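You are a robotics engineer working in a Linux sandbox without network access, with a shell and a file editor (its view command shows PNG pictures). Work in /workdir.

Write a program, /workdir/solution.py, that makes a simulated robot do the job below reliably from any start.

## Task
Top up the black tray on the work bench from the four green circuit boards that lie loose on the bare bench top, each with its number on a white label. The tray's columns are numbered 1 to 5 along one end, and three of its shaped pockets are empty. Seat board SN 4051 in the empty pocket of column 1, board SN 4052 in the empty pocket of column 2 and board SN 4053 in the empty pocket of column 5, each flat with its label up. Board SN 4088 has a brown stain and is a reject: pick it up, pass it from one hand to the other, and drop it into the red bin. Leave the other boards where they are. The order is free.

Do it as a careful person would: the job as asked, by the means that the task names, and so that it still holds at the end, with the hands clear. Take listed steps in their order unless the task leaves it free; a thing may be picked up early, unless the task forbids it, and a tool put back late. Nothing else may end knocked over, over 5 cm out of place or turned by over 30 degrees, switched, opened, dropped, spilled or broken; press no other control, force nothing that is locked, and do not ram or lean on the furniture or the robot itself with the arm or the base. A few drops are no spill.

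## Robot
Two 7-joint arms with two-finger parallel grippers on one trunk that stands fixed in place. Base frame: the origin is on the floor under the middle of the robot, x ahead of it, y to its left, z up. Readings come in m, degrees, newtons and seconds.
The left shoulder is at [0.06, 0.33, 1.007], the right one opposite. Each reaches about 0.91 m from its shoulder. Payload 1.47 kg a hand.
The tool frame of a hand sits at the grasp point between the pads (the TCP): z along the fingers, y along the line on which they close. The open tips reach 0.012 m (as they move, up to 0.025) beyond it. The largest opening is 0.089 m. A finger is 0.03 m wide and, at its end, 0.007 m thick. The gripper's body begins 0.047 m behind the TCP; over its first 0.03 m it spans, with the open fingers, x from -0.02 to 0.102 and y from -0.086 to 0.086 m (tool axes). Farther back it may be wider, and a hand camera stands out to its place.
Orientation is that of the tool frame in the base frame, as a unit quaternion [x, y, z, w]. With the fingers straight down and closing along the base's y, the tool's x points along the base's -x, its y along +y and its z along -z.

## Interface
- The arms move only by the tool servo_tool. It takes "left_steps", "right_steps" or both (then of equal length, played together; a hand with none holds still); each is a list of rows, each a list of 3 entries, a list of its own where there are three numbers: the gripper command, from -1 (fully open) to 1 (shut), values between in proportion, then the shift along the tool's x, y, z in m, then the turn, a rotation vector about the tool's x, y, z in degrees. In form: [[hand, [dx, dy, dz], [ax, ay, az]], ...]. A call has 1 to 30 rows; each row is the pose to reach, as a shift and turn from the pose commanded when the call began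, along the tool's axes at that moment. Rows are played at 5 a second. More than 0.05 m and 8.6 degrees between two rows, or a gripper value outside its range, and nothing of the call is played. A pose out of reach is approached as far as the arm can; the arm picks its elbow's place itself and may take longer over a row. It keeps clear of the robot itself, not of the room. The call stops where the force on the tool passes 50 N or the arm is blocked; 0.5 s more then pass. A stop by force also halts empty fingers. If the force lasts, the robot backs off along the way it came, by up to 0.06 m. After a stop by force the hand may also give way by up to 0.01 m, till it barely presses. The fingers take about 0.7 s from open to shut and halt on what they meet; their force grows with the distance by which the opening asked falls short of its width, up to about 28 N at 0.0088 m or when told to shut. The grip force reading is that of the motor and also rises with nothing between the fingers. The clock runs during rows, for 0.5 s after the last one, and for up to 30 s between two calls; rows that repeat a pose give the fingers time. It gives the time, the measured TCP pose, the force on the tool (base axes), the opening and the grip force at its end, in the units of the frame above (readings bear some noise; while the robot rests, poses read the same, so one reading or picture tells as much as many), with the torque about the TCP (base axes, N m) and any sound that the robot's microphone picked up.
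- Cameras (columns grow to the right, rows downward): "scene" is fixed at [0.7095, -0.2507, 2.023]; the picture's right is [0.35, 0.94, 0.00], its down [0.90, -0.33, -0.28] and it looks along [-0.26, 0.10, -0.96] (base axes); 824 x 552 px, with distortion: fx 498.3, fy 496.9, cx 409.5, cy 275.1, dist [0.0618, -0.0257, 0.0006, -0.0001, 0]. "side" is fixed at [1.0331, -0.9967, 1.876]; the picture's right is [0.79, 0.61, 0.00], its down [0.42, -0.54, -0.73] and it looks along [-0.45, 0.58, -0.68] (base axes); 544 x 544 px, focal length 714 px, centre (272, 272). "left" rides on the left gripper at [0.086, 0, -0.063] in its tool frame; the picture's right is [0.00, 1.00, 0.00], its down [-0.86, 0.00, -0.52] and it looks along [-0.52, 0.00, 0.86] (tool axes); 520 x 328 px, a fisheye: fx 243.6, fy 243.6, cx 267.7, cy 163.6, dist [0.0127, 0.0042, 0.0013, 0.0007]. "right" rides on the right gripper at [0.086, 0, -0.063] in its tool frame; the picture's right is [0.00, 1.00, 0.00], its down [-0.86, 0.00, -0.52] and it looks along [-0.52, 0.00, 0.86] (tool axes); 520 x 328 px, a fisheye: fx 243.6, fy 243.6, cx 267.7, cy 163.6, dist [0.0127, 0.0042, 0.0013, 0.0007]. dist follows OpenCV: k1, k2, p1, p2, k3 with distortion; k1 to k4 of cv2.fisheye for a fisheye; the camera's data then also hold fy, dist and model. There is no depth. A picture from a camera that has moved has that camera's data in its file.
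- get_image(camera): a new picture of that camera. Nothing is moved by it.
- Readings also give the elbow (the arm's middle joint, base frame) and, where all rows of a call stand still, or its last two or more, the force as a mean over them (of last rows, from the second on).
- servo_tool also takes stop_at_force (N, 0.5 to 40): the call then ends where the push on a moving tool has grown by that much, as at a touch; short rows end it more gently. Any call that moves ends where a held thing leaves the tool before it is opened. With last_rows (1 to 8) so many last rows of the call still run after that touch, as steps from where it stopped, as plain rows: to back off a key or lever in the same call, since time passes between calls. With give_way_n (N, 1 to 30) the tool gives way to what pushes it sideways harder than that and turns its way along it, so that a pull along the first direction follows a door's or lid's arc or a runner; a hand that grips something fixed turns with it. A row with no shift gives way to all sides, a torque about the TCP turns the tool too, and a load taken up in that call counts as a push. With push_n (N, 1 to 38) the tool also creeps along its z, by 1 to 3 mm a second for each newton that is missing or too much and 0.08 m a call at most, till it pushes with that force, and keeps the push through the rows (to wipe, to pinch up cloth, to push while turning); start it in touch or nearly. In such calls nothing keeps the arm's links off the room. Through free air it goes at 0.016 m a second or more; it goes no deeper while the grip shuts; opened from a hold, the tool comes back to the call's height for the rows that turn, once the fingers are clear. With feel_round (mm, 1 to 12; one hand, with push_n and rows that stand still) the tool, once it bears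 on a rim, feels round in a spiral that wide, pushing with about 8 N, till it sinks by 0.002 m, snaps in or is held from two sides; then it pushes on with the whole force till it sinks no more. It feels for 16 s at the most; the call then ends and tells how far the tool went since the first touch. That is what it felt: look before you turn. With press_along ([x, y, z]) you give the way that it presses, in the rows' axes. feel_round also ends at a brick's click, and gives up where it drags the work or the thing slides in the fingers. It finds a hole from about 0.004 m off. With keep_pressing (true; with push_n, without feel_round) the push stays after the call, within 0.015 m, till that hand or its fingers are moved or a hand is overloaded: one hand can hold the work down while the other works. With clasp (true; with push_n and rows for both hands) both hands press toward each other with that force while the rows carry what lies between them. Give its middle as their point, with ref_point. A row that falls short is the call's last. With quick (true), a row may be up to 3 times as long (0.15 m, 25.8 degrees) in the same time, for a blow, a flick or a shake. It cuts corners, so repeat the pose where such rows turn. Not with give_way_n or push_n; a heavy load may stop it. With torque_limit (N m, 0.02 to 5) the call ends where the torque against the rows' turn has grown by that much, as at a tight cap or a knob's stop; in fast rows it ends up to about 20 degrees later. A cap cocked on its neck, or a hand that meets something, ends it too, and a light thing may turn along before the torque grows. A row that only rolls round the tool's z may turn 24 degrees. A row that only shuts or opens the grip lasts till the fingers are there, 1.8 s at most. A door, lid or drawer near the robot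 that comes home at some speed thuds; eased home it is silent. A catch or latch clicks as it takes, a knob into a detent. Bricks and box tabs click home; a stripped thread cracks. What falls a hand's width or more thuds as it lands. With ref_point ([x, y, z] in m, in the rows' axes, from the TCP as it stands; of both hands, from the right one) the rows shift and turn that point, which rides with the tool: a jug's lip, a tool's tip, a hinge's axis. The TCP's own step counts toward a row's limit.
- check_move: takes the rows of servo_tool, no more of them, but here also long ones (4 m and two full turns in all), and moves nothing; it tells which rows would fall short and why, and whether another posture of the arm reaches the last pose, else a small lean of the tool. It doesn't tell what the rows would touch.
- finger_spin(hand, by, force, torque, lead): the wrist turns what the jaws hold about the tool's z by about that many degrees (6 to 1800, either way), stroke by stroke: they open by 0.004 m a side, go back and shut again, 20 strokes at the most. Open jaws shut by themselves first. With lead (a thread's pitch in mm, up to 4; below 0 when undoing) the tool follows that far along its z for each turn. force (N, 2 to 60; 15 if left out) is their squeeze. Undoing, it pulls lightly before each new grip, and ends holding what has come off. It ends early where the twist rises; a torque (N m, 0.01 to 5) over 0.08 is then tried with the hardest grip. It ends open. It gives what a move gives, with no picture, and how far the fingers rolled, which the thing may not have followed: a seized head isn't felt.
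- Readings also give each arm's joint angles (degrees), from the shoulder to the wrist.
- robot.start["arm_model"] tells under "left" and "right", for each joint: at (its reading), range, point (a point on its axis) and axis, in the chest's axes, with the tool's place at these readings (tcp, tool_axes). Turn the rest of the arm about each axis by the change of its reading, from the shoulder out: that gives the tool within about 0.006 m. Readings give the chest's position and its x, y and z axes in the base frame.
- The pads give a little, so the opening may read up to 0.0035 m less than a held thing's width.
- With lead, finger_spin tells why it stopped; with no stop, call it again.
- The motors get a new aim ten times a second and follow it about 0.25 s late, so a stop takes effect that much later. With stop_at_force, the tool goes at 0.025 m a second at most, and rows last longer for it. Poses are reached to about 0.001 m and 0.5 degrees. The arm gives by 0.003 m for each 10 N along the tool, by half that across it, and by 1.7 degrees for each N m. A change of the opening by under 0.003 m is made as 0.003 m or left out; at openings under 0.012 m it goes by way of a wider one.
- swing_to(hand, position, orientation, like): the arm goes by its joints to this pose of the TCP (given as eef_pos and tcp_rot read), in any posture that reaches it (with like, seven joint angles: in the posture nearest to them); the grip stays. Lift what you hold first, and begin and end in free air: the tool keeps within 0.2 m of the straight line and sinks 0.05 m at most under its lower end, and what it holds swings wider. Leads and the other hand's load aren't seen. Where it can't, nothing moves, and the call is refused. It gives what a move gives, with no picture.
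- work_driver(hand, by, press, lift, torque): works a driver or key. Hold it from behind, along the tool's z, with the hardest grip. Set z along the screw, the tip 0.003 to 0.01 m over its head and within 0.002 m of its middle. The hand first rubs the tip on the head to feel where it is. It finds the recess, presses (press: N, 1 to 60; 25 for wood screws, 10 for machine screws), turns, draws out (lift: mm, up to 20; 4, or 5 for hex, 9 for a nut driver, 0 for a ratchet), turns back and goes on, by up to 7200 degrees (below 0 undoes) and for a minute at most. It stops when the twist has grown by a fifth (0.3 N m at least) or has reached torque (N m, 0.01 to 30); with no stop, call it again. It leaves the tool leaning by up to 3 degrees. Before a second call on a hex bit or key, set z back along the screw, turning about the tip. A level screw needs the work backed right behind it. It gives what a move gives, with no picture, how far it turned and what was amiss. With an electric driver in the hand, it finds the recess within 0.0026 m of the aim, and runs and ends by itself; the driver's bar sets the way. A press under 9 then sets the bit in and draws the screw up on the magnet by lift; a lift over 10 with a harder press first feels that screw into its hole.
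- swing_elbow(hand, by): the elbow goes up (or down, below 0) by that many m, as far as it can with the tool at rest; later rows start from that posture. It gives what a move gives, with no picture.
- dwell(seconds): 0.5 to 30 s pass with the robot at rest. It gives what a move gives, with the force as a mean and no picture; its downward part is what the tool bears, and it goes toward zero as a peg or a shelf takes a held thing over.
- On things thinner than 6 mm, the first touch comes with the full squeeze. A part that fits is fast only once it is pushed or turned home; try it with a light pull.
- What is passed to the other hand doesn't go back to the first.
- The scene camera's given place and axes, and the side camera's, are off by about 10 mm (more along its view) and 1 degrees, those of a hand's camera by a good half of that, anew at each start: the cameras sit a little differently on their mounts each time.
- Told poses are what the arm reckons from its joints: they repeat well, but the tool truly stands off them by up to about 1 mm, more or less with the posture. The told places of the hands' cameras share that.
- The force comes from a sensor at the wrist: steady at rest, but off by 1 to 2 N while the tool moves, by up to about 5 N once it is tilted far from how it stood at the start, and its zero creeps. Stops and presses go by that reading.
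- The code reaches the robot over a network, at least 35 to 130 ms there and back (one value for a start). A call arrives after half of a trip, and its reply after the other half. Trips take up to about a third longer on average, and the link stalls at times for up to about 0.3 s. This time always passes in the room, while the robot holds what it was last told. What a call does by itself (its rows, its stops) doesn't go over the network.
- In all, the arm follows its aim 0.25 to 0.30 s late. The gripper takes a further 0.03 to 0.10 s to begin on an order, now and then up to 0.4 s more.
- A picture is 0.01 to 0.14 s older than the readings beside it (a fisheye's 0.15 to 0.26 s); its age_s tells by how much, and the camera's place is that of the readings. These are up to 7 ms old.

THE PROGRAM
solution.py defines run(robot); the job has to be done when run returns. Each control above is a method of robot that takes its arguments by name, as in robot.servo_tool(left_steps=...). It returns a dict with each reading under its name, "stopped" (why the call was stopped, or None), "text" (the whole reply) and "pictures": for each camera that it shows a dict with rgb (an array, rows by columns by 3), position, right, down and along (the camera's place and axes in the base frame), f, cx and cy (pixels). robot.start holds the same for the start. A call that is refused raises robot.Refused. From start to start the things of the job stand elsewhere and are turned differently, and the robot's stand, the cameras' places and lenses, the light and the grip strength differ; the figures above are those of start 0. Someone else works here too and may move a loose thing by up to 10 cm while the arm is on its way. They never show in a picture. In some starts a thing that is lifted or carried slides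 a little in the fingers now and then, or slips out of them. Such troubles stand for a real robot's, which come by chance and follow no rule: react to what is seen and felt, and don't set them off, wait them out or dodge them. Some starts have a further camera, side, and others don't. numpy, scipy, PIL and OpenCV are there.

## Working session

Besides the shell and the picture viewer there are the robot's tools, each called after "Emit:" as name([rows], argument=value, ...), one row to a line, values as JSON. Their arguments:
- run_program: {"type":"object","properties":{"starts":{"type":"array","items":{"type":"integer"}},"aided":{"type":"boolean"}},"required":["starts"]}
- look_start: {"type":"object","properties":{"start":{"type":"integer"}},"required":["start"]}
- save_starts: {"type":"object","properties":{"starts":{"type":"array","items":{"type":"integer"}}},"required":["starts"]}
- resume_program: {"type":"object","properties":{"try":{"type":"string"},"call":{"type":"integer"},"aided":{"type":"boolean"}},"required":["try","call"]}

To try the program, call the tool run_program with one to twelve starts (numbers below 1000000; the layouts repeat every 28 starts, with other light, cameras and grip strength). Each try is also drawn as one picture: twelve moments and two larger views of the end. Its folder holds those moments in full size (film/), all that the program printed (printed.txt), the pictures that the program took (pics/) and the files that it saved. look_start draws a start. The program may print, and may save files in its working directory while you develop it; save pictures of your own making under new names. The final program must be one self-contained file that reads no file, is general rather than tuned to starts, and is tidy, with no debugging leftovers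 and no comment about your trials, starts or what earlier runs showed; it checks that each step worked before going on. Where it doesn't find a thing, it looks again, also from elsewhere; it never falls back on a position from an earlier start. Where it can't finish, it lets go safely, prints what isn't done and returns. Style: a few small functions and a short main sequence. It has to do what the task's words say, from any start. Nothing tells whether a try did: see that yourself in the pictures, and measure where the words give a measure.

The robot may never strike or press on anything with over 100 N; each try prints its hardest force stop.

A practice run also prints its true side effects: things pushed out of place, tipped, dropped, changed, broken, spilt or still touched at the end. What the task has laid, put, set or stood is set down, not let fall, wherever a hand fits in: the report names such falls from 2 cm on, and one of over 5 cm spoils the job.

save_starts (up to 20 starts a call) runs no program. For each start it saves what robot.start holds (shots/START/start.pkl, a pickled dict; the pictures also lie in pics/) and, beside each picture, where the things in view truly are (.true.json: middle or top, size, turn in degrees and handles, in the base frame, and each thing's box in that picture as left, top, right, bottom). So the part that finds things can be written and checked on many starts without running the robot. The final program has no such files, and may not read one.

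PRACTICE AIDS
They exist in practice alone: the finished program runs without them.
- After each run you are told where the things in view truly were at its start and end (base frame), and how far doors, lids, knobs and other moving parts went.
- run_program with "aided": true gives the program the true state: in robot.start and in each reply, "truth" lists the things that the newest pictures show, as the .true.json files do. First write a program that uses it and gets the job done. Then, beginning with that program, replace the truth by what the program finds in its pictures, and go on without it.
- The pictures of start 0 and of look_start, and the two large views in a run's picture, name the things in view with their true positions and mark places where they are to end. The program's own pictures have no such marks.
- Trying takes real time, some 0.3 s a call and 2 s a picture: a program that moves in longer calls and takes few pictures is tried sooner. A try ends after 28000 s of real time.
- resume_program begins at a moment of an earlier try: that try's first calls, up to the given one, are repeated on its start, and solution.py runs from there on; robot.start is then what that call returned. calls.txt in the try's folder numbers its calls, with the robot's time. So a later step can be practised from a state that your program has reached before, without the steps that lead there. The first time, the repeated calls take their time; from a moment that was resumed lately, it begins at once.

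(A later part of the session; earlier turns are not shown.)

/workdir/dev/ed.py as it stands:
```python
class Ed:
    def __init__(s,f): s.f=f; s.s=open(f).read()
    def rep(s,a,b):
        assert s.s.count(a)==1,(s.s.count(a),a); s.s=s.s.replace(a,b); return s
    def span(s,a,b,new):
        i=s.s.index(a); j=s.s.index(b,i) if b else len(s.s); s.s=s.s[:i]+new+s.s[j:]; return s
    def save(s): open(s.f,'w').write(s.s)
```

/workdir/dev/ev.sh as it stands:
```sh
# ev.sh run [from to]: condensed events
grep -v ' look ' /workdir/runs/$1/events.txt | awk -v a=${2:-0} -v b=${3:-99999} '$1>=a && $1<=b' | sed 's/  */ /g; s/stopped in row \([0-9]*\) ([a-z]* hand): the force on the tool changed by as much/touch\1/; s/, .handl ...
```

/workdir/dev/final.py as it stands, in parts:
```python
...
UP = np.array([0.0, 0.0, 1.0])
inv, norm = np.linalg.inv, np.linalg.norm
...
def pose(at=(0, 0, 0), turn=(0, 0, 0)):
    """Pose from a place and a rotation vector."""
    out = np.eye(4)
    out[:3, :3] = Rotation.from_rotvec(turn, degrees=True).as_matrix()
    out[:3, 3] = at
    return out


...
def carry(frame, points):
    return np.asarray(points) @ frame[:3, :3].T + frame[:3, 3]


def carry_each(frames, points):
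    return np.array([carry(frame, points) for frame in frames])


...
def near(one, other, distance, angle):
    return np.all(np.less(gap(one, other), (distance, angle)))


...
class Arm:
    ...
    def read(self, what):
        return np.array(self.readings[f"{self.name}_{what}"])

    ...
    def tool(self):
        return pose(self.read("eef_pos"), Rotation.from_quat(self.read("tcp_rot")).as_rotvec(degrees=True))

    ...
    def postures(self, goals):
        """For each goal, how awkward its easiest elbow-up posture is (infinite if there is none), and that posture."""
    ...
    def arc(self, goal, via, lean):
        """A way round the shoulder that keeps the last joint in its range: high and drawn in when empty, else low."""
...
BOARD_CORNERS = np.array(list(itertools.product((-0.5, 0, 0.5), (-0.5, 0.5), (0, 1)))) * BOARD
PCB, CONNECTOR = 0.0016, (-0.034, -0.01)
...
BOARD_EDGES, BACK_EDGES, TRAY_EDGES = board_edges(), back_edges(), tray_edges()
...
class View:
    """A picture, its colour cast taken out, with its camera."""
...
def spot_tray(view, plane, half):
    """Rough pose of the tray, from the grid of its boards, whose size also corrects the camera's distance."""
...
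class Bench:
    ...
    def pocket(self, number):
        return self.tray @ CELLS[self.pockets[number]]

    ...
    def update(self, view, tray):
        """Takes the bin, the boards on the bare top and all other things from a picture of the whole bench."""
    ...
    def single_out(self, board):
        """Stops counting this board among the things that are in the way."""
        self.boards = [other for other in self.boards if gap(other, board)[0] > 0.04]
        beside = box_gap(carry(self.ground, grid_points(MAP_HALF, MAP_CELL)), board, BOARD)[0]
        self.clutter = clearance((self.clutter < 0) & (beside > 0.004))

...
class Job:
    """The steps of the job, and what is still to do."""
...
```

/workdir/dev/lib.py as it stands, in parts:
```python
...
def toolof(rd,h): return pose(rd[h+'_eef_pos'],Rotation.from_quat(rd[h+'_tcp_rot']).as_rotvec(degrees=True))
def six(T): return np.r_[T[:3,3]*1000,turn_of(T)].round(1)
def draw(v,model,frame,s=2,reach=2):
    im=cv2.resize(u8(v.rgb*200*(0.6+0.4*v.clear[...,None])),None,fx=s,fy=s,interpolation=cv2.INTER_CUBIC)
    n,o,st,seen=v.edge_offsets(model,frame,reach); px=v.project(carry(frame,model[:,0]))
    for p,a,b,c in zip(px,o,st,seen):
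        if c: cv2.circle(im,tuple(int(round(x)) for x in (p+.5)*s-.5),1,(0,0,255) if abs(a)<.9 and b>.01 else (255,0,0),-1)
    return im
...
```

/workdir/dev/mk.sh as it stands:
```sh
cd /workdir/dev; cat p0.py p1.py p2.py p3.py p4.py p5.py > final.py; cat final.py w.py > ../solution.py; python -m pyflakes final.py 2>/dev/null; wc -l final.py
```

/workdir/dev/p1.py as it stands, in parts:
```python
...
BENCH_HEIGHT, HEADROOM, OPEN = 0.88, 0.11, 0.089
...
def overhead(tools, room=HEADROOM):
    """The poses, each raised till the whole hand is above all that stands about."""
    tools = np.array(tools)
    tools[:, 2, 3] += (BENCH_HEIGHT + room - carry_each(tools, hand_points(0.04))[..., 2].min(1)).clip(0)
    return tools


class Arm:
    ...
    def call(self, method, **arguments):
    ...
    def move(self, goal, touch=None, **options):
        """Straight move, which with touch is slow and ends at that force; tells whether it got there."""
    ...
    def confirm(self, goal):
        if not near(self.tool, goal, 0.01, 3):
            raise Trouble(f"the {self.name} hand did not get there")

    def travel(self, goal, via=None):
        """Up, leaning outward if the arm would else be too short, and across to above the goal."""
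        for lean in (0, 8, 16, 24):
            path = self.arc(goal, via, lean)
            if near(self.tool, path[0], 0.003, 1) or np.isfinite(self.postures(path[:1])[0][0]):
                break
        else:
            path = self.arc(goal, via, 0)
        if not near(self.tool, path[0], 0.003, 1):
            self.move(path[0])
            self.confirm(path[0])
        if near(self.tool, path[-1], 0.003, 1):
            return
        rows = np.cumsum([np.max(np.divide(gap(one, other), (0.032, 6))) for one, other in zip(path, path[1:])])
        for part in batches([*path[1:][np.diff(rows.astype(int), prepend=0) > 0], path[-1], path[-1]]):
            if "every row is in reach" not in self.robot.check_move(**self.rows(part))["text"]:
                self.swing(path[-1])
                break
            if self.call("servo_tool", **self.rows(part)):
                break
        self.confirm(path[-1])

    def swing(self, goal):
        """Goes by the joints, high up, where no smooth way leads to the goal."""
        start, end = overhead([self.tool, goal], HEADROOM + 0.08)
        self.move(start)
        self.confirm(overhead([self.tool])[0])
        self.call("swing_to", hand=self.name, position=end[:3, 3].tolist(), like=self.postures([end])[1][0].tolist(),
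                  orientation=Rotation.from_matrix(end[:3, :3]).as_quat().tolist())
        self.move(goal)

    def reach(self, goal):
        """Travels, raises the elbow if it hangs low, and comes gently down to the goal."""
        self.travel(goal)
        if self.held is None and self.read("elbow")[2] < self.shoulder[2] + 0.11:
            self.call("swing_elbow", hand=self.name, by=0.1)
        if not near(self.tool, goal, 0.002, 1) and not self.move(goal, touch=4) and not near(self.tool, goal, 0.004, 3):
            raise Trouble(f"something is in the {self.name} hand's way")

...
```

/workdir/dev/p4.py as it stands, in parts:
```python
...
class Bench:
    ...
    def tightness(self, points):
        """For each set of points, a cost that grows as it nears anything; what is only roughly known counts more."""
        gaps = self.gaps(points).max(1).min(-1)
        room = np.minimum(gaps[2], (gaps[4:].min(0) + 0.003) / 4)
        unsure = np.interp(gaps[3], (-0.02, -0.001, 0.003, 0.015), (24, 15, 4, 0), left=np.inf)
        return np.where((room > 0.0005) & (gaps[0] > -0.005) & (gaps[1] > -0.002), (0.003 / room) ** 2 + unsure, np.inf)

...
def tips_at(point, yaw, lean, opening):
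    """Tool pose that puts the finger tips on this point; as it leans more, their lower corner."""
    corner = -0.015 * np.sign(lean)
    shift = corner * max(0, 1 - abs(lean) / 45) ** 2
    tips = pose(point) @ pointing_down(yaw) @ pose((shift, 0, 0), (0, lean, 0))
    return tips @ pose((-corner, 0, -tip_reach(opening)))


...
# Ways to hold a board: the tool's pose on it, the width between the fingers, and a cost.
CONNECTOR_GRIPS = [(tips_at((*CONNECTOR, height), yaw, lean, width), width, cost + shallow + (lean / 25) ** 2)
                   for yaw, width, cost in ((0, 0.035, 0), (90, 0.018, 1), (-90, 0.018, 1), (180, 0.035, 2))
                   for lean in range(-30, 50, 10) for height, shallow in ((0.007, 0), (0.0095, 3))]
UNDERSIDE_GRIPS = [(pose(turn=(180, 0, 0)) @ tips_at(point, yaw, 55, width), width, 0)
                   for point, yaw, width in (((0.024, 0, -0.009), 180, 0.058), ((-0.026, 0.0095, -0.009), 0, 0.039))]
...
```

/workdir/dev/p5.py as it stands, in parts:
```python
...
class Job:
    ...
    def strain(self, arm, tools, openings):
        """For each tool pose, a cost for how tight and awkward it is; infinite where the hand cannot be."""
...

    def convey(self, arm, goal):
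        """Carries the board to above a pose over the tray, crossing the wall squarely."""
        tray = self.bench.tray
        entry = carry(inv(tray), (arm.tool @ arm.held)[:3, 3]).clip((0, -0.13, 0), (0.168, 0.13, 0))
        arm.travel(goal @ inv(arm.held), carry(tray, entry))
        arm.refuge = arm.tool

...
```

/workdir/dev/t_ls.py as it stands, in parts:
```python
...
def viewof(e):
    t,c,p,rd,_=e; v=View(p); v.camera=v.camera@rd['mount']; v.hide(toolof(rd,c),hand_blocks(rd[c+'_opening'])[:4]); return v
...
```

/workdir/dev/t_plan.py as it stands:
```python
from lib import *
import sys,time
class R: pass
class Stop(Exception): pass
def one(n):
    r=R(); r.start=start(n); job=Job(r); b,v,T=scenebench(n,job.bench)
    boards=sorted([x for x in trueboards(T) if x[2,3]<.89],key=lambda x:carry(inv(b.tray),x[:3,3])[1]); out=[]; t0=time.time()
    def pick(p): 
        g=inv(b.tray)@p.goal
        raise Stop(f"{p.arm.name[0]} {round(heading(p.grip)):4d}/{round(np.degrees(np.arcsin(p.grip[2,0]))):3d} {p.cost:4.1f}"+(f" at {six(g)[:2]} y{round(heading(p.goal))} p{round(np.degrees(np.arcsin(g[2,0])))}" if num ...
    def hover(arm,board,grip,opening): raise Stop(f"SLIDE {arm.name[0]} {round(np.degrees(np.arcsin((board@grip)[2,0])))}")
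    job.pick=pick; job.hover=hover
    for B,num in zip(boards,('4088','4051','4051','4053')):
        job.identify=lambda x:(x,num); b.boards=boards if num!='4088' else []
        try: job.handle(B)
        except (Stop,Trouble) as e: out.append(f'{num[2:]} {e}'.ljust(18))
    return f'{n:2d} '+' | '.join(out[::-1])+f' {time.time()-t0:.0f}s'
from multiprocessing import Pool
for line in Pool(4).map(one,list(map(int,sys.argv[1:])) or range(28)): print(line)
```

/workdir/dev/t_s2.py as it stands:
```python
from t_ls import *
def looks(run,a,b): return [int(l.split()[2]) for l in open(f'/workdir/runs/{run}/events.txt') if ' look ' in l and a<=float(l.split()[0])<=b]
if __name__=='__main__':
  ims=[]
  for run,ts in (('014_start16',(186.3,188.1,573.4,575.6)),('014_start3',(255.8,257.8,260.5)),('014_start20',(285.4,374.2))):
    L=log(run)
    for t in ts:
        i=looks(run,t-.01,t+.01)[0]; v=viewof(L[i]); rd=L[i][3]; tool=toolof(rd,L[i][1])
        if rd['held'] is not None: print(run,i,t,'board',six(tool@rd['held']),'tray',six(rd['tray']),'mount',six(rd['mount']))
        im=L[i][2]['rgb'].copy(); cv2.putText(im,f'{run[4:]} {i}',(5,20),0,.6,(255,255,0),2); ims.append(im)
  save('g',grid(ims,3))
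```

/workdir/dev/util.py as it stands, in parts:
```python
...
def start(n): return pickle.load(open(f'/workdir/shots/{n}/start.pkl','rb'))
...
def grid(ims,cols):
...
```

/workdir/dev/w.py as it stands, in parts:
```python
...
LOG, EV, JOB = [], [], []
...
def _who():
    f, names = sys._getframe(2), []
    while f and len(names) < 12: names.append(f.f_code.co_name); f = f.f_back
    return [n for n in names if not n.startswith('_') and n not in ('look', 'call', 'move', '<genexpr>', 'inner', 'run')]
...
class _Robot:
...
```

```bash
cd /workdir/dev; sh ev.sh 023_start319 483 720 | grep -v -e ' read ' -e loose -e IDENT -e opening| head -30 | cut -c1-200; grep SWING ../runs/023_start319/events.txt | sed -n '5,9p' | sed 's/  */ /g'; python - <<'E'
from t_s2 import *
L=log('023_start323'); i=looks('023_start323',100,101)[0]; rd=L[i][3]; print(rd['right_joint angles'],rd['right_elbow'],six(toolof(rd,'right')))
L2=log('023_start319'); j=looks('023_start319',404.9,405.1)[0]; v=viewof(L2[j]); r2=L2[j][3]
save('g',grid([L[i][2]['rgb'],draw(v,BOARD_EDGES,toolof(r2,'right')@r2['held'],1)],2))
E
ls ../runs/023_start323/film | head -14; grep -A12 '^5[0-9] ' ../runs/023_start323/calls.txt | head -0
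```

```text
 483.1 SWING right ['travel', 'convey', 'seat'] [ -7.32 0.74 0.95 -9.67 -19.32 151.74] [ 8.35 0.53 0.99 1.47 22.53 -8.83] [ -18. 43.6 22.1 65.9 -31. 56.7 -134.9]
 491.1 STOP right ['let_go', 'attempt', '<module>'] stopped in row 15 (right hand): the force on the tool changed by as mu [ 0.6 -0.3 0.1] [ 0.789 -0.4233 0.9148] []
 517.1 survey tray [ 714.9 -115.8 911. -0.2 0. -179.9] bin [ 624.9 -481.8 880. 0. 0. 172. ] boards [[650, 391, -137], [823, -436, -35], [580, -482, 12]]
 538.5 PICK right [ 823.2 -436.8 880.8 2. -1. -35.6] 180/-20 3.2 goal [168. 147. 8. -0. -0. 0.]
 559.3 hold change [-2. -0.6 2.5 -2.1 2.9 0.1] share 0.64
 560.8 SWING right ['travel', 'convey', 'seat'] [ -7.26 0.73 0.95 -9.34 -19.59 151.31] [ 8.36 0.53 0.98 1.32 22.96 -8.73] [ -30.8 49.8 46.6 65.1 -51.3 63.3 -126.9]
 563.6 SWING right ['travel', 'let_go', 'attempt', '<module>'] [ -7.32 0.73 1.1 -9.32 -20.19 151.33] [ -7.26 0.73 0.95 -9.32 -19.48 151.31] [ -10.9 55.4 37.3 21. -43.7 88
 565.2 SWING right ['travel', 'let_go', 'attempt', '<module>'] [ -7.31 0.73 1.1 -9.33 -20.19 151.33] [ -7.26 0.73 0.95 -9.32 -19.48 151.31] [ -10.9 55.4 37.3 21. -43.8 88
 566.9 SWING right ['travel', 'let_go', 'attempt', '<module>'] [ -7.32 0.73 1.1 -9.32 -20.19 151.33] [ -7.26 0.73 0.95 -9.32 -19.48 151.31] [ -10.9 55.4 37.3 21. -43.8 88
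 568.5 SWING right ['travel', 'park', 'overview', 'survey'] [ -7.32 0.73 1.1 -9.32 -20.19 151.33] [-90. 0.33 1.18 -0. -0. 0. ] [ -10.9 55.4 37.3 21. -43.8 88.5 -143.5]
 570.4 SWING right ['travel', 'let_go', 'attempt', '<module>'] [ -7.32 0.73 1.1 -9.32 -20.19 151.33] [ -7.26 0.73 0.95 -9.32 -19.48 151.31] [ -10.9 55.4 37.3 21. -43.8 88
 572.0 SWING right ['travel', 'let_go', 'attempt', '<module>'] [ -7.31 0.73 1.1 -9.33 -20.19 151.33] [ -7.26 0.73 0.95 -9.32 -19.48 151.31] [ -10.9 55.4 37.3 21. -43.8 88
 573.6 SWING right ['travel', 'let_go', 'attempt', '<module>'] [ -7.31 0.73 1.1 -9.33 -20.19 151.33] [ -7.26 0.73 0.95 -9.32 -19.48 151.31] [ -10.9 55.4 37.3 21. -43.8 88
 575.2 SWING right ['travel', 'park', 'overview', 'survey'] [ -7.32 0.73 1.1 -9.32 -20.19 151.33] [-90. 0.33 1.18 -0. -0. 0. ] [ -10.9 55.4 37.3 21. -43.8 88.5 -143.5]
 576.8 SWING right ['travel', 'let_go', 'attempt', '<module>'] [ -7.32 0.73 1.1 -9.32 -20.19 151.33] [ -7.26 0.73 0.95 -9.32 -19.48 151.31] [ -10.9 55.4 37.3 21. -43.8 88
 578.4 SWING right ['travel', 'let_go', 'attempt', '<module>'] [ -7.31 0.73 1.1 -9.33 -20.19 151.33] [ -7.26 0.73 0.95 -9.32 -19.48 151.31] [ -10.9 55.4 37.3 21. -43.8 88
 580.1 SWING right ['travel', 'let_go', 'attempt', '<module>'] [ -7.31 0.73 1.1 -9.33 -20.19 151.33] [ -7.26 0.73 0.95 -9.32 -19.48 151.31] [ -10.9 55.4 37.3 21. -43.8 88
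 581.6 SWING right ['travel', 'park', 'overview', 'survey'] [ -7.32 0.73 1.1 -9.32 -20.19 151.33] [-90. 0.33 1.18 -0. -0. 0. ] [ -10.9 55.4 37.3 21. -43.8 88.5 -143.5]
 583.3 SWING right ['travel', 'let_go', 'attempt', '<module>'] [ -7.32 0.73 1.1 -9.32 -20.19 151.33] [ -7.26 0.73 0.95 -9.32 -19.48 151.31] [ -10.9 55.4 37.3 21. -43.8 88
 585.0 SWING right ['travel', 'let_go', 'attempt', '<module>'] [ -7.32 0.73 1.1 -9.32 -20.19 151.33] [ -7.26 0.73 0.95 -9.32 -19.48 151.31] [ -10.9 55.4 37.3 21. -43.8 88
 586.7 SWING right ['travel', 'let_go', 'attempt', '<module>'] [ -7.31 0.73 1.1 -9.33 -20.19 151.33] [ -7.26 0.73 0.95 -9.32 -19.48 151.31] [ -10.9 55.4 37.3 21. -43.8 88
 588.4 SWING right ['travel', 'park', 'overview', 'survey'] [ -7.31 0.73 1.1 -9.33 -20.19 151.33] [-90. 0.33 1.18 -0. -0. 0. ] [ -10.9 55.4 37.3 21. -43.8 88.5 -143.5]
 590.0 SWING right ['travel', 'let_go', 'attempt', '<module>'] [ -7.31 0.73 1.1 -9.33 -20.19 151.33] [ -7.26 0.73 0.95 -9.32 -19.48 151.31] [ -10.9 55.4 37.3 21. -43.8 88
 591.6 SWING right ['travel', 'let_go', 'attempt', '<module>'] [ -7.32 0.73 1.1 -9.32 -20.19 151.33] [ -7.26 0.73 0.95 -9.32 -19.48 151.31] [ -10.9 55.4 37.3 21. -43.8 88
 593.3 SWING right ['travel', 'let_go', 'attempt', '<module>'] [ -7.31 0.73 1.1 -9.33 -20.19 151.33] [ -7.26 0.73 0.95 -9.32 -19.48 151.31] [ -10.9 55.4 37.3 21. -43.8 88
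 594.9 SWING right ['travel', 'park', 'overview', 'survey'] [ -7.31 0.73 1.1 -9.33 -20.19 151.33] [-90. 0.33 1.18 -0. -0. 0. ] [ -10.9 55.4 37.3 21. -43.8 88.5 -143.5]
 596.5 SWING right ['travel', 'let_go', 'attempt', '<module>'] [ -7.32 0.73 1.1 -9.32 -20.19 151.33] [ -7.26 0.73 0.95 -9.32 -19.48 151.31] [ -10.9 55.4 37.3 21. -43.8 88
 598.1 SWING right ['travel', 'let_go', 'attempt', '<module>'] [ -7.32 0.73 1.1 -9.32 -20.19 151.33] [ -7.26 0.73 0.95 -9.32 -19.48 151.31] [ -10.9 55.4 37.3 21. -43.8 88
 599.8 SWING right ['travel', 'let_go', 'attempt', '<module>'] [ -7.31 0.73 1.1 -9.33 -20.19 151.33] [ -7.26 0.73 0.95 -9.32 -19.48 151.31] [ -10.9 55.4 37.3 21. -43.8 88
 601.4 SWING right ['travel', 'park', 'overview', 'survey'] [ -7.31 0.73 1.1 -9.33 -20.19 151.33] [-90. 0.33 1.18 -0. -0. 0. ] [ -10.9 55.4 37.3 21. -43.8 88.5 -143.5]
 563.6 SWING right ['travel', 'let_go', 'attempt', '<module>'] [ -7.32 0.73 1.1 -9.32 -20.19 151.33] [ -7.26 0.73 0.95 -9.32 -19.48 151.31] [ -10.9 55.4 37.3 21. -43.7 88.5 -143.5]
 565.2 SWING right ['travel', 'let_go', 'attempt', '<module>'] [ -7.31 0.73 1.1 -9.33 -20.19 151.33] [ -7.26 0.73 0.95 -9.32 -19.48 151.31] [ -10.9 55.4 37.3 21. -43.8 88.5 -143.5]
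 566.9 SWING right ['travel', 'let_go', 'attempt', '<module>'] [ -7.32 0.73 1.1 -9.32 -20.19 151.33] [ -7.26 0.73 0.95 -9.32 -19.48 151.31] [ -10.9 55.4 37.3 21. -43.8 88.5 -143.5]
 568.5 SWING right ['travel', 'park', 'overview', 'survey'] [ -7.32 0.73 1.1 -9.32 -20.19 151.33] [-90. 0.33 1.18 -0. -0. 0. ] [ -10.9 55.4 37.3 21. -43.8 88.5 -143.5]
 570.4 SWING right ['travel', 'let_go', 'attempt', '<module>'] [ -7.32 0.73 1.1 -9.32 -20.19 151.33] [ -7.26 0.73 0.95 -9.32 -19.48 151.31] [ -10.9 55.4 37.3 21. -43.8 88.5 -143.5]
[36.2, 21.6, 11.6, 93.5, -4.8, 66.4, 122.3] [0.179, -0.2299, 1.2611] [ 457.1   79.3  940.3  143.8 -106.7    0. ]
00_0s.png
01_28s.png
02_85s.png
03_119s.png
04_203s.png
05_287s.png
06_452s.png
07_594s.png
08_715s.png
09_826s.png
10_980s.png
11_1082s.png
```

View /workdir/dev/v/g.png

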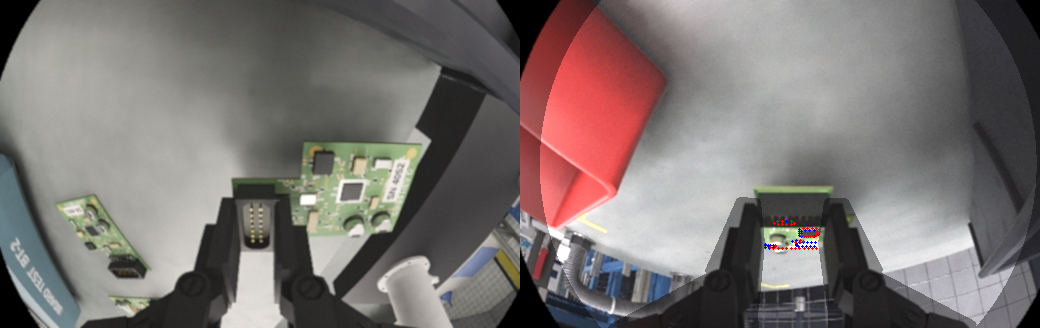

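```bash
cd /workdir/dev; cat > t_x.py <<'E'
import glob,re,collections,numpy as np
S=collections.defaultdict(list)
for f in sorted(glob.glob('/workdir/runs/0[12]*/events.txt')):
    if f.split('/')[-2][:3]<'014': continue
    g=None
    for l in open(f):
        m=re.search(r'PICK \w+ \[.*?\] (-?\d+)/(-?\d+)',l)
        if m: g=(abs(int(m[1])) if abs(int(m[1]))==180 else int(m[1]),int(m[2]))
        elif g and 'hold change' in l: S[g].append(float(l.split()[-1])); g=None
        elif g and 'TROUBLE' in l and 'check_hold' in l: S[g].append(0); g=None
for y in (0,90,-90,180): print(y,' '.join(f'{k[1]}:n{len(v)},{np.mean(v):.2f},{min(v):.2f}' for k,v in sorted(S.items()) if k[0]==y))
E
python t_x.py; cat > t_arc.py <<'E'
from t_s2 import *
class R: pass
def setup(run,t,name):
    L=log(run); e=L[looks(run,t-.01,t+.01)[0]]; r=R(); r.start=start(int(run.split('start')[1])%28); job=Job(r); arm=[a for a in job.arms if a.name==name][0]
    arm.readings.update(e[3]); arm.held=e[3]['held']; sc=[x for x in L if x[0]=='scene'][0]; v=View(sc[2]); rough=spot_tray(v,pose((.55,0,.911)),(.6,.95)); tray=e[3]['tray']
    v.camera=tray@inv(rough)@v.camera; job.bench.update(v,tray); job.bench.pockets={'4051':(1,1),'4052':(1,2),'4053':(0,5)}; job.bench.single_out(arm.tool@arm.held); return job,arm
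if __name__=='__main__':
  for run,t,name,num in (('023_start319',481.6,'right','4053'),('021_start202',439.0,'right','4053'),('021_start202',912.3,'left','4051')):
    job,arm=setup(run,t,name); b=job.bench; goal=b.pocket(num)@pose(.025*UP)@inv(arm.held)
    via=carry(b.tray,carry(inv(b.tray),(arm.tool@arm.held)[:3,3]).clip((0,-.13,0),(.168,.13,0)))
    for lean in (0,8,16,24):
        p=arm.arc(goal,via,lean)[::14]; c,q=arm.postures(p); print(run,lean,c.round(1)); 
        if lean==0: print('  z',p[:,2,3].round(2),'\n  q4',q[:,3].round(),'\n  q7',q[:,6].round())
E
python t_arc.py
```

```text
0 -30:n6,0.53,0.50 -20:n19,0.56,0.51 -10:n40,0.65,0.56 0:n81,0.67,0.59 10:n6,0.72,0.69 20:n6,0.79,0.73 30:n1,0.81,0.81
90 -10:n6,0.64,0.58 0:n25,0.66,0.57 10:n16,0.69,0.66 20:n10,0.73,0.70 30:n7,0.76,0.74 40:n3,0.78,0.76
-90 -20:n1,0.65,0.65 -10:n9,0.69,0.63 0:n14,0.77,0.72 10:n3,0.81,0.78 20:n11,0.81,0.75 30:n7,0.82,0.77 40:n2,0.83,0.81
180 -55:n2,0.41,0.00 -30:n3,0.29,0.00 -20:n3,0.54,0.37 -10:n2,0.34,0.00 10:n4,0.75,0.73 20:n11,0.73,0.66 30:n1,0.70,0.70 40:n7,0.79,0.71
023_start319 0 [0.1 0.1 0.1 0.1 0.4 1.4 inf inf inf inf inf 1.7 0.3 0.  0. ]
  z [0.96 0.96 1.01 1.02 1.02 1.03 1.04 1.04 1.04 1.04 1.04 1.04 1.03 1.03 0.99] 
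  q4 [66. 66. 57. 54. 50. 42. 23. 25. 34. 27. 23. 41. 50. 58. 71.] 
  q7 [-145. -133. -123. -112. -100.  -89.  -83.  -70.  -60.  -48.  -39.  -24.  -14.   -4.    5.]
023_start319 8 [0.1 0.1 0.1 0.1 0.  0.  0.3 1.6 inf 3.4 1.5 0.5 0.1 0.  0. ]
023_start319 16 [0.1 0.1 0.1 0.1 0.1 0.  0.  0.  0.5 0.4 0.2 0.1 0.  0.  0. ]
023_start319 24 [0.2 0.1 0.1 0.1 0.1 0.1 0.  0.  0.  0.  0.  0.  0.  0.  0. ]
021_start202 0 [0.9 0.1 0.1 0.1 0.  0.  0.  0.3 1.3 inf 1.7 0.4 0.  0.  0. ]
  z [0.96 0.96 0.97 0.98 1.01 1.01 1.03 1.05 1.05 1.05 1.05 1.04 1.04 1.02 0.99] 
  q4 [73. 76. 77. 75. 70. 67. 61. 51. 43. 27. 40. 50. 57. 66. 76.] 
  q7 [-143. -144. -133. -122. -111.  -99.  -87.  -75.  -63.  -57.  -40.  -31.  -21.  -11.   -1.]
021_start202 8 [0.9 0.1 0.1 0.1 0.1 0.  0.  0.  0.  0.6 0.3 0.  0.  0.  0. ]
021_start202 16 [0.8 0.1 0.1 0.1 0.1 0.1 0.  0.  0.  0.  0.  0.  0.  0.  0. ]
021_start202 24 [0.8 0.2 0.1 0.1 0.1 0.1 0.  0.  0.  0.  0.  0.  0.  0.  0. ]
021_start202 0 [3.7 3.3 2.7 2.2 1.5 0.9 0.4 0.3 0.1 0.  0.  0.  0.  0.  0. ]
  z [0.94 0.94 0.94 0.94 0.94 0.94 0.95 1.02 1.02 1.02 1.02 0.99 0.99 0.99 1.  ] 
  q4 [119. 118. 117. 116. 113. 111. 107.  96.  93.  89.  84.  83.  77.  70.  61.] 
  q7 [-167. -167. -165. -162. -157. -152. -148. -147. -151. -148. -145. -143. -143. -145. -146.]
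021_start202 8 [3.8 3.4 3.  2.2 1.6 0.9 0.4 0.2 0.  0.  0.  0.  0.  0.  0. ]
021_start202 16 [3.6 3.2 2.7 2.1 1.5 1.  0.4 0.2 0.  0.  0.  0.  0.  0.  0. ]
021_start202 24 [3.1 2.7 2.2 1.8 1.4 0.9 0.3 0.1 0.  0.  0.  0.  0.  0.  0. ]
```

```bash
cd /workdir/dev; cat > t_x.py <<'E'
from t_s2 import *
import glob
for f in sorted(glob.glob('/workdir/runs/0[12]*/events.txt')):
    run=f.split('/')[-2]
    if run[:3]<'014' or run[:3] in('017','018','019','021'): continue
    E=open(f).read().split('\n'); L=None
    for k,l in enumerate(E):
        if 'TROUBLE the board slipped' in l:
            p=[x for x in E[:k] if 'PICK' in x][-1]; b=np.array(p.split('[')[1].split(']')[0].split(),float)
            tool=re.findall(r'\[([-\d. ]+)\]',E[k+1]) if 'STOP' in E[k+1] else None
            nx=[x for x in E[k:] if ' loose ' in x][0]; m=re.findall(r'\[([-\d. ]+)\]',nx)
            at=np.array(m[0].split(),float); land=np.array(m[1].split(),float) if len(m)>1 else None
            if tool and land is not None: print(run[4:],'pick',b[:2].round().astype(int),'z',round(float(tool[1].split()[2])*1000),'stop',at[:2].astype(int),'land',land[:3].round().astype(int), 'dx from pick',round(land[0]-b[0]))
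E
python t_x.py | sed 's/  */ /g' | awk '{print}' | grep -v 'land \[[ 0-9-]* 9[1-9][0-9]\]' | cut -c6-
```

```text
16 pick [472 131] z 1015 stop [475 101] land [501 117 881] dx from pick 29
16 pick [495 116] z 1014 stop [491 119] land [488 121 880] dx from pick -7
16 pick [526 404] z 946 stop [527 214] land [522 293 882] dx from pick -5
100 pick [533 244] z 943 stop [533 167] land [535 215 881] dx from pick 2
100 pick [536 217] z 1017 stop [535 127] land [533 146 882] dx from pick -2
100 pick [ 662 -667] z 1096 stop [ 642 -469] land [ 713 -408 882] dx from pick 52
101 pick [488 512] z 949 stop [490 345] land [494 378 880] dx from pick 6
101 pick [493 376] z 946 stop [496 277] land [493 314 881] dx from pick 0
101 pick [492 313] z 944 stop [495 260] land [487 298 882] dx from pick -4
103 pick [479 113] z 1017 stop [489 35] land [471 73 884] dx from pick -8
103 pick [ 763 -680] z 1000 stop [ 707 -496] land [ 711 -520 881] dx from pick -52
103 pick [ 714 -563] z 1014 stop [ 715 -563] land [ 694 -544 882] dx from pick -20
103 pick [ 695 -545] z 1012 stop [ 685 -482] land [ 710 -487 882] dx from pick 15
104 pick [163 421] z 943 stop [164 421] land [165 423 880] dx from pick 2
104 pick [147 545] z 1014 stop [229 463] land [217 468 881] dx from pick 70
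107 pick [539 219] z 1019 stop [547 97] land [548 168 879] dx from pick 9
107 pick [517 199] z 944 stop [518 199] land [516 197 880] dx from pick 0
107 pick [ 796 -408] z 945 stop [ 783 -377] land [ 793 -394 881] dx from pick -3
109 pick [416 172] z 940 stop [416 172] land [418 174 881] dx from pick 2
109 pick [417 175] z 940 stop [416 179] land [419 175 883] dx from pick 2
104 pick [190 645] z 1046 stop [257 581] land [226 612 881] dx from pick 36
132 pick [203 616] z 957 stop [260 554] land [234 588 882] dx from pick 31
132 pick [232 587] z 941 stop [232 586] land [232 590 882] dx from pick 0
132 pick [230 589] z 940 stop [230 588] land [228 589 880] dx from pick -2
148 pick [556 279] z 966 stop [557 148] land [558 209 881] dx from pick 2
148 pick [515 425] z 947 stop [515 215] land [517 284 881] dx from pick 3
199 pick [544 229] z 971 stop [542 229] land [552 221 882] dx from pick 8
199 pick [578 366] z 942 stop [573 330] land [577 353 882] dx from pick 0
202 pick [ 684 -571] z 1021 stop [ 667 -365] land [ 763 -485 893] dx from pick 79
202 pick [420 197] z 997 stop [457 79] land [450 127 883] dx from pick 30
305 pick [518 170] z 1018 stop [518 170] land [517 170 881] dx from pick -2
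311 pick [577 366] z 996 stop [578 282] land [576 300 882] dx from pick -2
311 pick [575 300] z 969 stop [575 223] land [576 238 881] dx from pick 1
312 pick [ 702 -390] z 1019 stop [ 702 -348] land [ 709 -368 879] dx from pick 7
312 pick [589 362] z 1015 stop [587 122] land [588 160 882] dx from pick -1
312 pick [588 159] z 945 stop [589 159] land [593 159 883] dx from pick 4
314 pick [441 110] z 940 stop [441 110] land [441 114 882] dx from pick 0
315 pick [517 260] z 941 stop [517 260] land [511 258 882] dx from pick -6
323 pick [427 62] z 1038 stop [427 60] land [572 184 882] dx from pick 145
```

```bash
cd /workdir/dev; python - <<'E'
from ed import Ed
Ed('p1.py').span('    def travel(','        if not near(self.tool, path[0], 0.003, 1):\n            self.move(path[0])','''    def travel(self, goal, via=None):
        """Up and across to above the goal, leaning outward where the arm would else be too short."""
        def shortfall(path):
            return np.isinf(self.postures(path[::12])[0]).sum()

        path = self.arc(goal, via, 0)
        if shortfall(path):
            path = min((self.arc(goal, via, lean) for lean in (0, 8, 16, 24)), key=shortfall)
''').span('    def swing(','    def reach(','''    def swing(self, goal):
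        """Goes high up where no smooth way leads to the goal: by the joints, or else straight."""
        start, end = overhead([self.tool, goal], HEADROOM + 0.08)
        self.move(start)
        self.confirm(overhead([self.tool])[0])
        try:
            self.call("swing_to", hand=self.name, like=self.postures([end])[1][0].tolist(),
                      position=end[:3, 3].tolist(), orientation=Rotation.from_matrix(end[:3, :3]).as_quat().tolist())
        except self.robot.Refused:
            self.move(end, touch=10)
        self.move(goal, touch=10)

''').save()
Ed('p4.py').rep('''CONNECTOR_GRIPS = [(tips_at((*CONNECTOR, height), yaw, lean, width), width, cost + shallow + (lean / 25) ** 2)
                   for yaw, width, cost in ((0, 0.035, 0), (90, 0.018, 1), (-90, 0.018, 1), (180, 0.035, 2))
                   for lean in range(-30, 50, 10) for height, shallow in ((0.007, 0), (0.0095, 3))]
''','''# The least lean is that at which the hand's camera still sees enough of the board.
CONNECTOR_GRIPS = [(tips_at((*CONNECTOR, height), yaw, lean, width), width, cost + shallow + (lean / 25) ** 2)
                   for yaw, width, least, cost in ((0, 0.035, -30, 0), (90, 0.018, -30, 1),
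                                                   (-90, 0.018, -30, 1), (180, 0.035, 0, 2))
                   for lean in range(least, 50, 10) for height, shallow in ((0.007, 0), (0.0095, 3))]
''').save()
Ed('p5.py').rep('''    def convey(self, arm, goal):
        """Carries the board to above a pose over the tray, crossing the wall squarely."""
        tray = self.bench.tray
''','''    def draw_in(self, arm):
        """Takes a board that was lifted near the bench's edge inward, as far as there is room."""
        tray, tool = self.bench.tray, arm.tool
        for _ in np.arange(0.175, carry(inv(tray), (tool @ arm.held)[:3, 3])[0], 0.01):
            farther = pose(-0.01 * tray[:3, 0]) @ tool
            corners = carry_each([farther @ arm.held], BOARD_CORNERS)
            if np.isinf(self.strain(arm, [farther], 0.035) + self.bench.tightness(corners)):
                break
            tool = farther
        if not near(arm.tool, tool, 0.005, 1):
            arm.move(tool, touch=6)

    def convey(self, arm, goal):
        """Carries the board to above a pose over the tray, crossing the wall squarely."""
        self.draw_in(arm)
        tray = self.bench.tray
''').save()
E
sh mk.sh; cat > t_x.py <<'E'
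from t_arc import *
job,arm=setup('023_start323',100.6,'right'); arm.move=lambda g,**k:print('move',six(arm.tool),six(g)); job.draw_in(arm)
E
python t_x.py;  python t_plan.py > /tmp/plan_after.txt; diff <(sed 's/ [0-9]*s$//' /tmp/plan_before.txt) <(sed 's/ [0-9]*s$//' /tmp/plan_after.txt) && echo same; grep -n "38[0-9]\.[0-9] s\|56[0-9]\.[0-9] s" ../runs/023_start319/calls.txt | head -20
```

```text
1244 final.py
move [ 457.1   79.3  940.3  143.8 -106.7    0. ] [ 527.1   79.4  940.4  143.8 -106.7    0. ]
same
204:204 380.8 s servo_tool
205:205 384.1 s servo_tool
206:206 384.2 s get_image
207:207 386.6 s servo_tool
208:208 386.8 s check_move
300:300 560.8 s servo_tool
301:301 560.9 s check_move
302:302 563.6 s servo_tool
303:303 564.0 s check_move
304:304 565.2 s servo_tool
305:305 565.7 s check_move
306:306 566.9 s servo_tool
307:307 567.3 s check_move
308:308 568.5 s servo_tool
309:309 569.1 s check_move
```

```bash
cd /workdir/dev; python t_mv.py > /tmp/mv.txt; grep -o 'NONE\|SL[lr]\| [lr]-\?[0-9]*/' /tmp/mv.txt | sed 's/ [lr].*/pick/; s/SL./slide/' | sort | uniq -c; grep NONE /tmp/mv.txt | cut -c1-110; cat >> w.py <<'E'
FORCE_SWING = True
if FORCE_SWING:
    def _cm(s, **k):
        out = s.r.check_move(**k)
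        return {**out, 'text': 'no'} if 'convey' in _who()[:3] else out
    def _sw(s, **k):
        if len(JOB[0].todo) % 2: raise s.r.Refused('forced')
        return s.r.swing_to(**k)
    _Robot.check_move, _Robot.swing_to = _cm, _sw
E
sh mk.sh
```

```text
      9 NONE
     85 pick
     26 slide
 4 0.70 r90/0:5       | 0.74 r90/20:2      | 0.75 r90/20:2      | -                  | 0.70 NONE          4s
 9 0.83 r-90/40:5     | 0.86 SLr48         | 0.87 NONE          | 0.86 SLr48         | -                  17s
20 0.89 NONE          | 0.93 NONE          | 0.94 NONE          | 0.93 NONE          | 0.89 NONE          21s
27 0.84 SLr48         | 0.88 NONE          | 0.89 NONE          | 0.88 SLr48         | 0.84 SLr48         21s
1244 final.py
```

Emit:
run_program(starts=[319])

```text
start 319: the program ran to its end; ended at 1435 s after 733 calls; force stops 0; side effects: cart board c2 tipped; cart board c2 on the floor; cart board c2 was dropped, not set down; picture: runs/024_start319/film.png
truly, at the start (base frame, m): circuit board middle [0.468, 0.197, 0.887], turned -17.0 degrees; rework bin middle [0.627, -0.484, 0.91], turned -6.0 degrees; circuit board middle [0.653, 0.389, 0.887], turned -46.0 degrees; station tray pocket B1 top [0.66, 0.031, 0.911], turned -90.0 degrees; circuit board middle [0.645, 0.217, 0.887], turned 110.0 degrees; station tray pocket B2 top [0.66, -0.042, 0.911], turned -90.0 degrees; circuit board middle [0.792, -0.395, 0.887], turned 72.0 degrees; station tray pocket A5 top [0.548, -0.263, 0.911], turned -90.0 degrees; circuit board middle [0.548, 0.032, 0.918], turned -90.0 degrees; circuit board middle [0.548, -0.042, 0.918], turned -91.0 degrees; circuit board middle [0.548, -0.116, 0.918], turned -91.0 degrees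; circuit board middle [0.548, -0.189, 0.918], turned -90.0 degrees; tester power switch middle [0.747, 0.16, 0.966], turned to 0.0 degrees (shut 0.0, open 90.0); circuit board middle [0.66, -0.117, 0.918], turned -90.0 degrees; circuit board middle [0.66, -0.189, 0.918], turned -90.0 degrees
truly, at the end (base frame, m): circuit board middle [0.606, -0.483, 0.891], turned -76.0 degrees; rework bin middle [0.626, -0.484, 0.91], turned -6.0 degrees; circuit board middle [0.66, 0.031, 0.918], turned -90.0 degrees; station tray pocket B1 top [0.66, 0.031, 0.911], turned -90.0 degrees; circuit board middle [0.726, 0.578, 0.005], turned -38.0 degrees; station tray pocket B2 top [0.66, -0.042, 0.911], turned -90.0 degrees; circuit board middle [0.549, -0.264, 0.918], turned -90.0 degrees; station tray pocket A5 top [0.548, -0.263, 0.911], turned -90.0 degrees
truly, parts that move: tester power switch turns from 0 (shut) to 90 (open) degrees: 0 at the start, 0 to 0 on the way, 0 at the end; green start button slides from 0 (shut) to 4 (open) mm: -0 at the start, -0 to -0 on the way, -0 at the end; white near button slides from 0 (shut) to 4 (open) mm: -0 at the start, -0 to -0 on the way, -0 at the end; black far button slides from 0 (shut) to 4 (open) mm: -0 at the start, -0 to -0 on the way, -0 at the end; drive switch turns from 0 (shut) to 90 (open) degrees: 0 at the start, 0 to 0 on the way, 0 at the end; clamp switch turns from 0 (shut) to 90 (open) degrees: 0 at the start, 0 to 0 on the way, 0 at the end; red stop button slides from 0 (shut) to 7 (open) mm: 0 at the start, 0 to 0 on the way, 0 at the end; test probes slides from 0 (shut) to 3 (open) mm: -0 at the start, -0 to -0 on the way, -0 at the end
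Setback: the board is not where it was expected
SWING
done 4088 190
SWING
Setback: row 1 steps farther than a row can; nothing moved
SWING
Setback: row 1 steps farther than a row can; nothing moved
Setback: the left hand did not get there
Setback: the left hand did not get there
Setback: the left hand did not get there
Setback: the left hand did not get there
SWING
done 4053 566
SWING
SWING
Setback: the left hand did not get there
done 4051 711
Setback: the board is not where it was expected
Not done: board SN 4052
```

```bash
cd /workdir/dev; sh ev.sh 024_start319 190 760 | grep -v -e ' read ' -e IDENT -e opening -e survey -e 'hold change' -e align | cut -c1-190 | head -44; grep SWING ../runs/024_start319/events.txt | sed 's/  */ /g; s/\[.travel[^]]*\]//'
```

```text
 190.3 DONE 4088
 204.6 loose [643. 217. 910.] [644.3 217.4 879.3 1.3 -1.3 19.6]
 217.8 PICK left [644.2 216.1 879.4 0.8 -0.1 19.8] 90/30 5.5 goal [ 56. -73.5 8. 0. -0. 0. ]
 238.8 SWING left ['travel', 'convey', 'seat'] [-13.71 0.57 1.04 25.55 16.66 123.63] [-29.74 0.73 0.99 -25.94 -15.47 -60.81] [ 26.8 43.7 -6.2 43.3 -19.9 112.7 126.8]
 240.9 LEAN left 8 [-13.86 0.57 1.07 25.29 16.56 123.85]
 240.9 LEAN left 16 [-13.86 0.57 1.07 25.29 16.56 123.85]
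 240.9 LEAN left 24 [-13.86 0.57 1.07 25.29 16.56 123.85]
 255.5 STOP left ['let_go', 'attempt', '<module>'] touch2 [-0.4 0.3 1.2] [0.6162 0.1934 0.9164] []
 298.8 loose [645. 216. 910.] [644.3 217.1 880.6 -0.1 -0.6 19.9]
 311.4 PICK left [645.2 217.3 879.5 1.8 -0.5 20.1] 90/30 7.0 goal [ 56. -73.5 8. 0. 0. 0. ]
 335.1 SWING left ['travel', 'convey', 'seat'] [-13.85 0.57 1.04 25.3 15.92 124.43] [-29.71 0.73 0.99 -25.93 -15.12 -59.96] [ 38.6 44.8 -32.6 46.6 -3.6 109.1 121. ]
 337.2 LEAN left 8 [-13.98 0.57 1.07 25.14 16.36 125.16]
 337.2 LEAN left 16 [-13.98 0.57 1.07 25.14 16.36 125.16]
 337.2 LEAN left 24 [-13.98 0.57 1.07 25.14 16.36 125.16]
 352.2 STOP left ['let_go', 'attempt', '<module>'] touch2 [-0.1 0.1 1.2] [0.6163 0.1931 0.9152] []
 397.8 loose [645. 216. 910.] [646.2 217.9 881.6 0.2 -0.9 20.2]
 411.5 PICK left [644.7 217.8 880.4 1. -0.6 20.4] 90/30 7.7 goal [ 56. -73.5 8. 0. -0. 0. ]
 434.2 TROUBLE the left hand did not get there ['confirm', 'travel', 'convey', 'seat']
 435.3 TROUBLE the left hand did not get there ['confirm', 'travel', 'let_go', 'attempt']
 436.4 TROUBLE the left hand did not get there ['confirm', 'travel', 'let_go', 'attempt']
 437.5 TROUBLE the left hand did not get there ['confirm', 'travel', 'let_go', 'attempt']
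 476.8 loose [ 93. 652. 910.] None
 487.1 loose [ 581. -491. 910.] None
 493.3 loose [ 809. -463. 910.] [ 808.3 -464.2 880.5 2.2 -1.9 -13.3]
 506.6 PICK right [ 808.9 -464.2 880.3 1.6 -0.6 -13.2] 0/20 6.3 goal [168. 147. 8. 0. -0. -0.]
 522.6 LEAN right 8 [-10.84 0.73 0.94 -0.23 -21.16 -2.72]
 522.6 LEAN right 16 [-10.84 0.73 0.94 -0.23 -21.16 -2.72]
 522.6 LEAN right 24 [-10.84 0.73 0.94 -0.23 -21.16 -2.72]
 524.8 SWING right ['travel', 'convey', 'seat'] [-10.84 0.73 0.95 -0.16 -29.04 -2.32] [ 8.32 0.53 0.99 2.99 18.7 171.32] [ 11.2 36.2 -28.3 85.3 26.5 34.7 -13.2]
 566.4 SEATED 4053 [-2.6 1.6 -1.3 -0.1 -1.4 -0.5]
 566.4 DONE 4053
 581.1 loose [651. 389. 913.] [ 653.9 390.5 885.4 2.8 -2.9 -136.2]
 589.7 PICK left [ 652.8 388.4 881. -0.6 -0.6 -136.4] 90/20 6.3 goal [ 56. -147. 8. -0. 0. 0.]
 613.1 SWING left ['travel', 'convey', 'seat'] [ 8.49 0.62 1.05 -16.81 -11.19 -54.28] [-24.53 0.69 0.99 -18.47 -9.15 -65.52] [116.5 -69.9 -73.8 77.9 -63.5 91.2 -24. ]
 649.6 SWING left ['travel', 'reach', 'look_at', 'seat'] [-24.52 0.7 1.02 -18.38 -8.59 -65.81] [-29.26 0.65 1.01 -0. -0. 53.26] [171.4 -64.9 -96.4 45.6 -51.7 90. -50.4]
 656.1 TROUBLE the left hand did not get there ['confirm', 'travel', 'reach', 'look_at']
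 685.6 loose [661. 32. 910.] [ 659.4 31.3 912.3 -1.8 2.3 -179.5]
 710.9 DONE 4051
 725.9 loose [ 580. -490. 910.] [ 605.5 -483.7 885. -1.2 -2.7 -165.8]
 737.2 loose [594. -15. 910.] None
 744.5 loose [ 594. -215. 910.] None
 127.8 SWING left  [-11.36 0.5 0.95 0.16 0.01 -95.32] [-45.37 0.68 0.99 -19.31 -40.47 -24.62] [ 23.8 6.3 -12.9 112.1 1.4 61.8 -96.4]
 238.8 SWING left  [-13.71 0.57 1.04 25.55 16.66 123.63] [-29.74 0.73 0.99 -25.94 -15.47 -60.81] [ 26.8 43.7 -6.2 43.3 -19.9 112.7 126.8]
 335.1 SWING left  [-13.85 0.57 1.04 25.3 15.92 124.43] [-29.71 0.73 0.99 -25.93 -15.12 -59.96] [ 38.6 44.8 -32.6 46.6 -3.6 109.1 121. ]
 524.8 SWING right  [-10.84 0.73 0.95 -0.16 -29.04 -2.32] [ 8.32 0.53 0.99 2.99 18.7 171.32] [ 11.2 36.2 -28.3 85.3 26.5 34.7 -13.2]
 613.1 SWING left  [ 8.49 0.62 1.05 -16.81 -11.19 -54.28] [-24.53 0.69 0.99 -18.47 -9.15 -65.52] [116.5 -69.9 -73.8 77.9 -63.5 91.2 -24. ]
 649.6 SWING left  [-24.52 0.7 1.02 -18.38 -8.59 -65.81] [-29.26 0.65 1.01 -0. -0. 53.26] [171.4 -64.9 -96.4 45.6 -51.7 90. -50.4]
```

```bash
cd /workdir/dev; sed -i 's/^FORCE_SWING = True/FORCE_SWING = False/' w.py; cat > t_x.py <<'E'
from t_s2 import *
import glob
for f in sorted(glob.glob('/workdir/runs/02[0-4]*/log.pkl')):
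    run=f.split('/')[-2]; L=log(run); out=[]
    for h in ('left','right'):
        q=np.array([e[3][h+'_joint angles'] for e in L if e[0]!='scene']); out.append(f"{h[0]} q1 {np.abs(q[:,0]).max():.0f} q3 {np.abs(q[:,2]).max():.0f}")
        m=max(np.abs(q[:,2]).max(),0)
        if m>95: out[-1]+='!'
    if any('!' in o for o in out): print(run,*out)
L=log('024_start319')
for e in L:
    if e[0]!='scene' and (e[1]=='right' and e[0]=='look_at' or e[1]=='left' and e[0]=='hover'): print(round(e[3]['time_s']),e[1][0],np.round(e[3]['left_joint angles']).astype(int),end=' | ') if e[3]['time_s']<660 else 0
E
python t_x.py | sed 's/  */ /g'
```

```text
020_start202 l q1 39 q3 37 r q1 100 q3 148!
020_start204 l q1 161 q3 142! r q1 67 q3 37
020_start210 l q1 144 q3 99! r q1 74 q3 42
021_start202 l q1 110 q3 98! r q1 173 q3 146!
022_start307 l q1 160 q3 144! r q1 126 q3 92
022_start308 l q1 56 q3 41 r q1 161 q3 142!
022_start309 l q1 171 q3 120! r q1 86 q3 61
022_start312 l q1 161 q3 141! r q1 68 q3 50
023_start316 l q1 57 q3 38 r q1 167 q3 161!
023_start317 l q1 72 q3 42 r q1 104 q3 95!
023_start322 l q1 145 q3 108! r q1 80 q3 42
023_start323 l q1 162 q3 141! r q1 113 q3 94
023_start324 l q1 161 q3 142! r q1 114 q3 80
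024_start319 l q1 174 q3 99! r q1 108 q3 108!
34 r [-29 -35 -37 104 -21 104 24] | 41 r [-29 -35 -37 104 -21 104 24] | 54 r [-29 -35 -37 104 -21 104 24] | 75 r [-29 -35 -37 104 -21 104 24] | 117 l [ 26 -8 -12 131 -2 56 -92] | 190 r [-33 -34 -36 104 -19 104 22] | 231 l [ 26 40 -4 66 -20 95 134] | 280 r [-14 -42 -42 103 -28 109 32] | 328 l [ 43 44 -32 66 -4 93 126] | 376 r [ 12 -60 -41 100 -44 124 51] | 427 l [169 -70 -90 61 -86 129 156] | 460 r [ 40 -77 -28 96 -57 146 71] | 487 r [ 19 -64 -39 99 -47 129 55] | 493 r [ 19 -64 -39 99 -47 129 55] | 507 r [ 19 -64 -39 99 -47 129 55] | 566 r [ 18 -64 -39 99 -47 129 55] | 605 l [111 -79 -79 91 -71 82 -22] | 
```

```bash
cd /workdir/dev; cat > t_x.py <<'E'
from t_s2 import *
for run,h in (('022_start307','left'),('023_start316','right'),('022_start309','left')):
    L=log(run); print(run); last=None
    for e in L:
        if e[0]=='scene': continue
        q=np.round(e[3][h+'_joint angles']).astype(int); p=np.array(e[3][h+'_eef_pos']); parked=abs(p[2]-1.18)<.01 and abs(p[1])>.6
        if last is None or np.abs(q-last)[:3].max()>25 or (parked and np.abs(q-last).max()>3): print(' ',round(e[3]['time_s']),'P' if parked else ' ',*q[:4],end=';'); last=q
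    print()
E
python t_x.py
```

```text
022_start307
  10 P -31 -34 -36 104;  104   8 -3 3 115;  184   14 40 28 66;  214 P -68 -26 -15 105;  231   -27 -36 31 139;  242   -48 -13 61 131;  260 P -72 -25 -12 105;  276   -32 -30 30 136;  285   -35 3 40 120;  308   11 51 52 62;  337 P -160 65 142 99;  353   -102 53 120 119;  378   -88 45 94 113;  390   -111 48 130 133;  399   -88 41 96 120;  432   -10 58 76 93;  448 P -156 68 144 98;
023_start316
  11   76 -30 -29 92;  22 P -25 -37 -38 104;  32   24 -27 -2 142;  47 P -25 -37 -39 104;  111   30 27 0 80;  116   1 32 -14 68;  242   164 24 -158 157;  264   149 -42 -147 56;  280 P 55 27 -156 104;  341   65 55 -78 67;  356 P 56 27 -158 105;  398   112 -2 -130 105;  437   80 25 -109 111;
022_start309
  10 P -28 -35 -38 104;  49   12 7 -1 97;  120   30 38 -15 61;  150 P -6 -48 -43 102;  271   39 -25 -41 140;  299   35 23 -43 99;  316   58 -27 -53 126;  326   62 2 -60 125;  341   107 -22 -100 117;  350   166 -47 -111 79;  377   48 -45 -62 117;  402   66 -77 -70 118;  420   150 -77 -83 73;  437 P 12 -60 -41 100;
```

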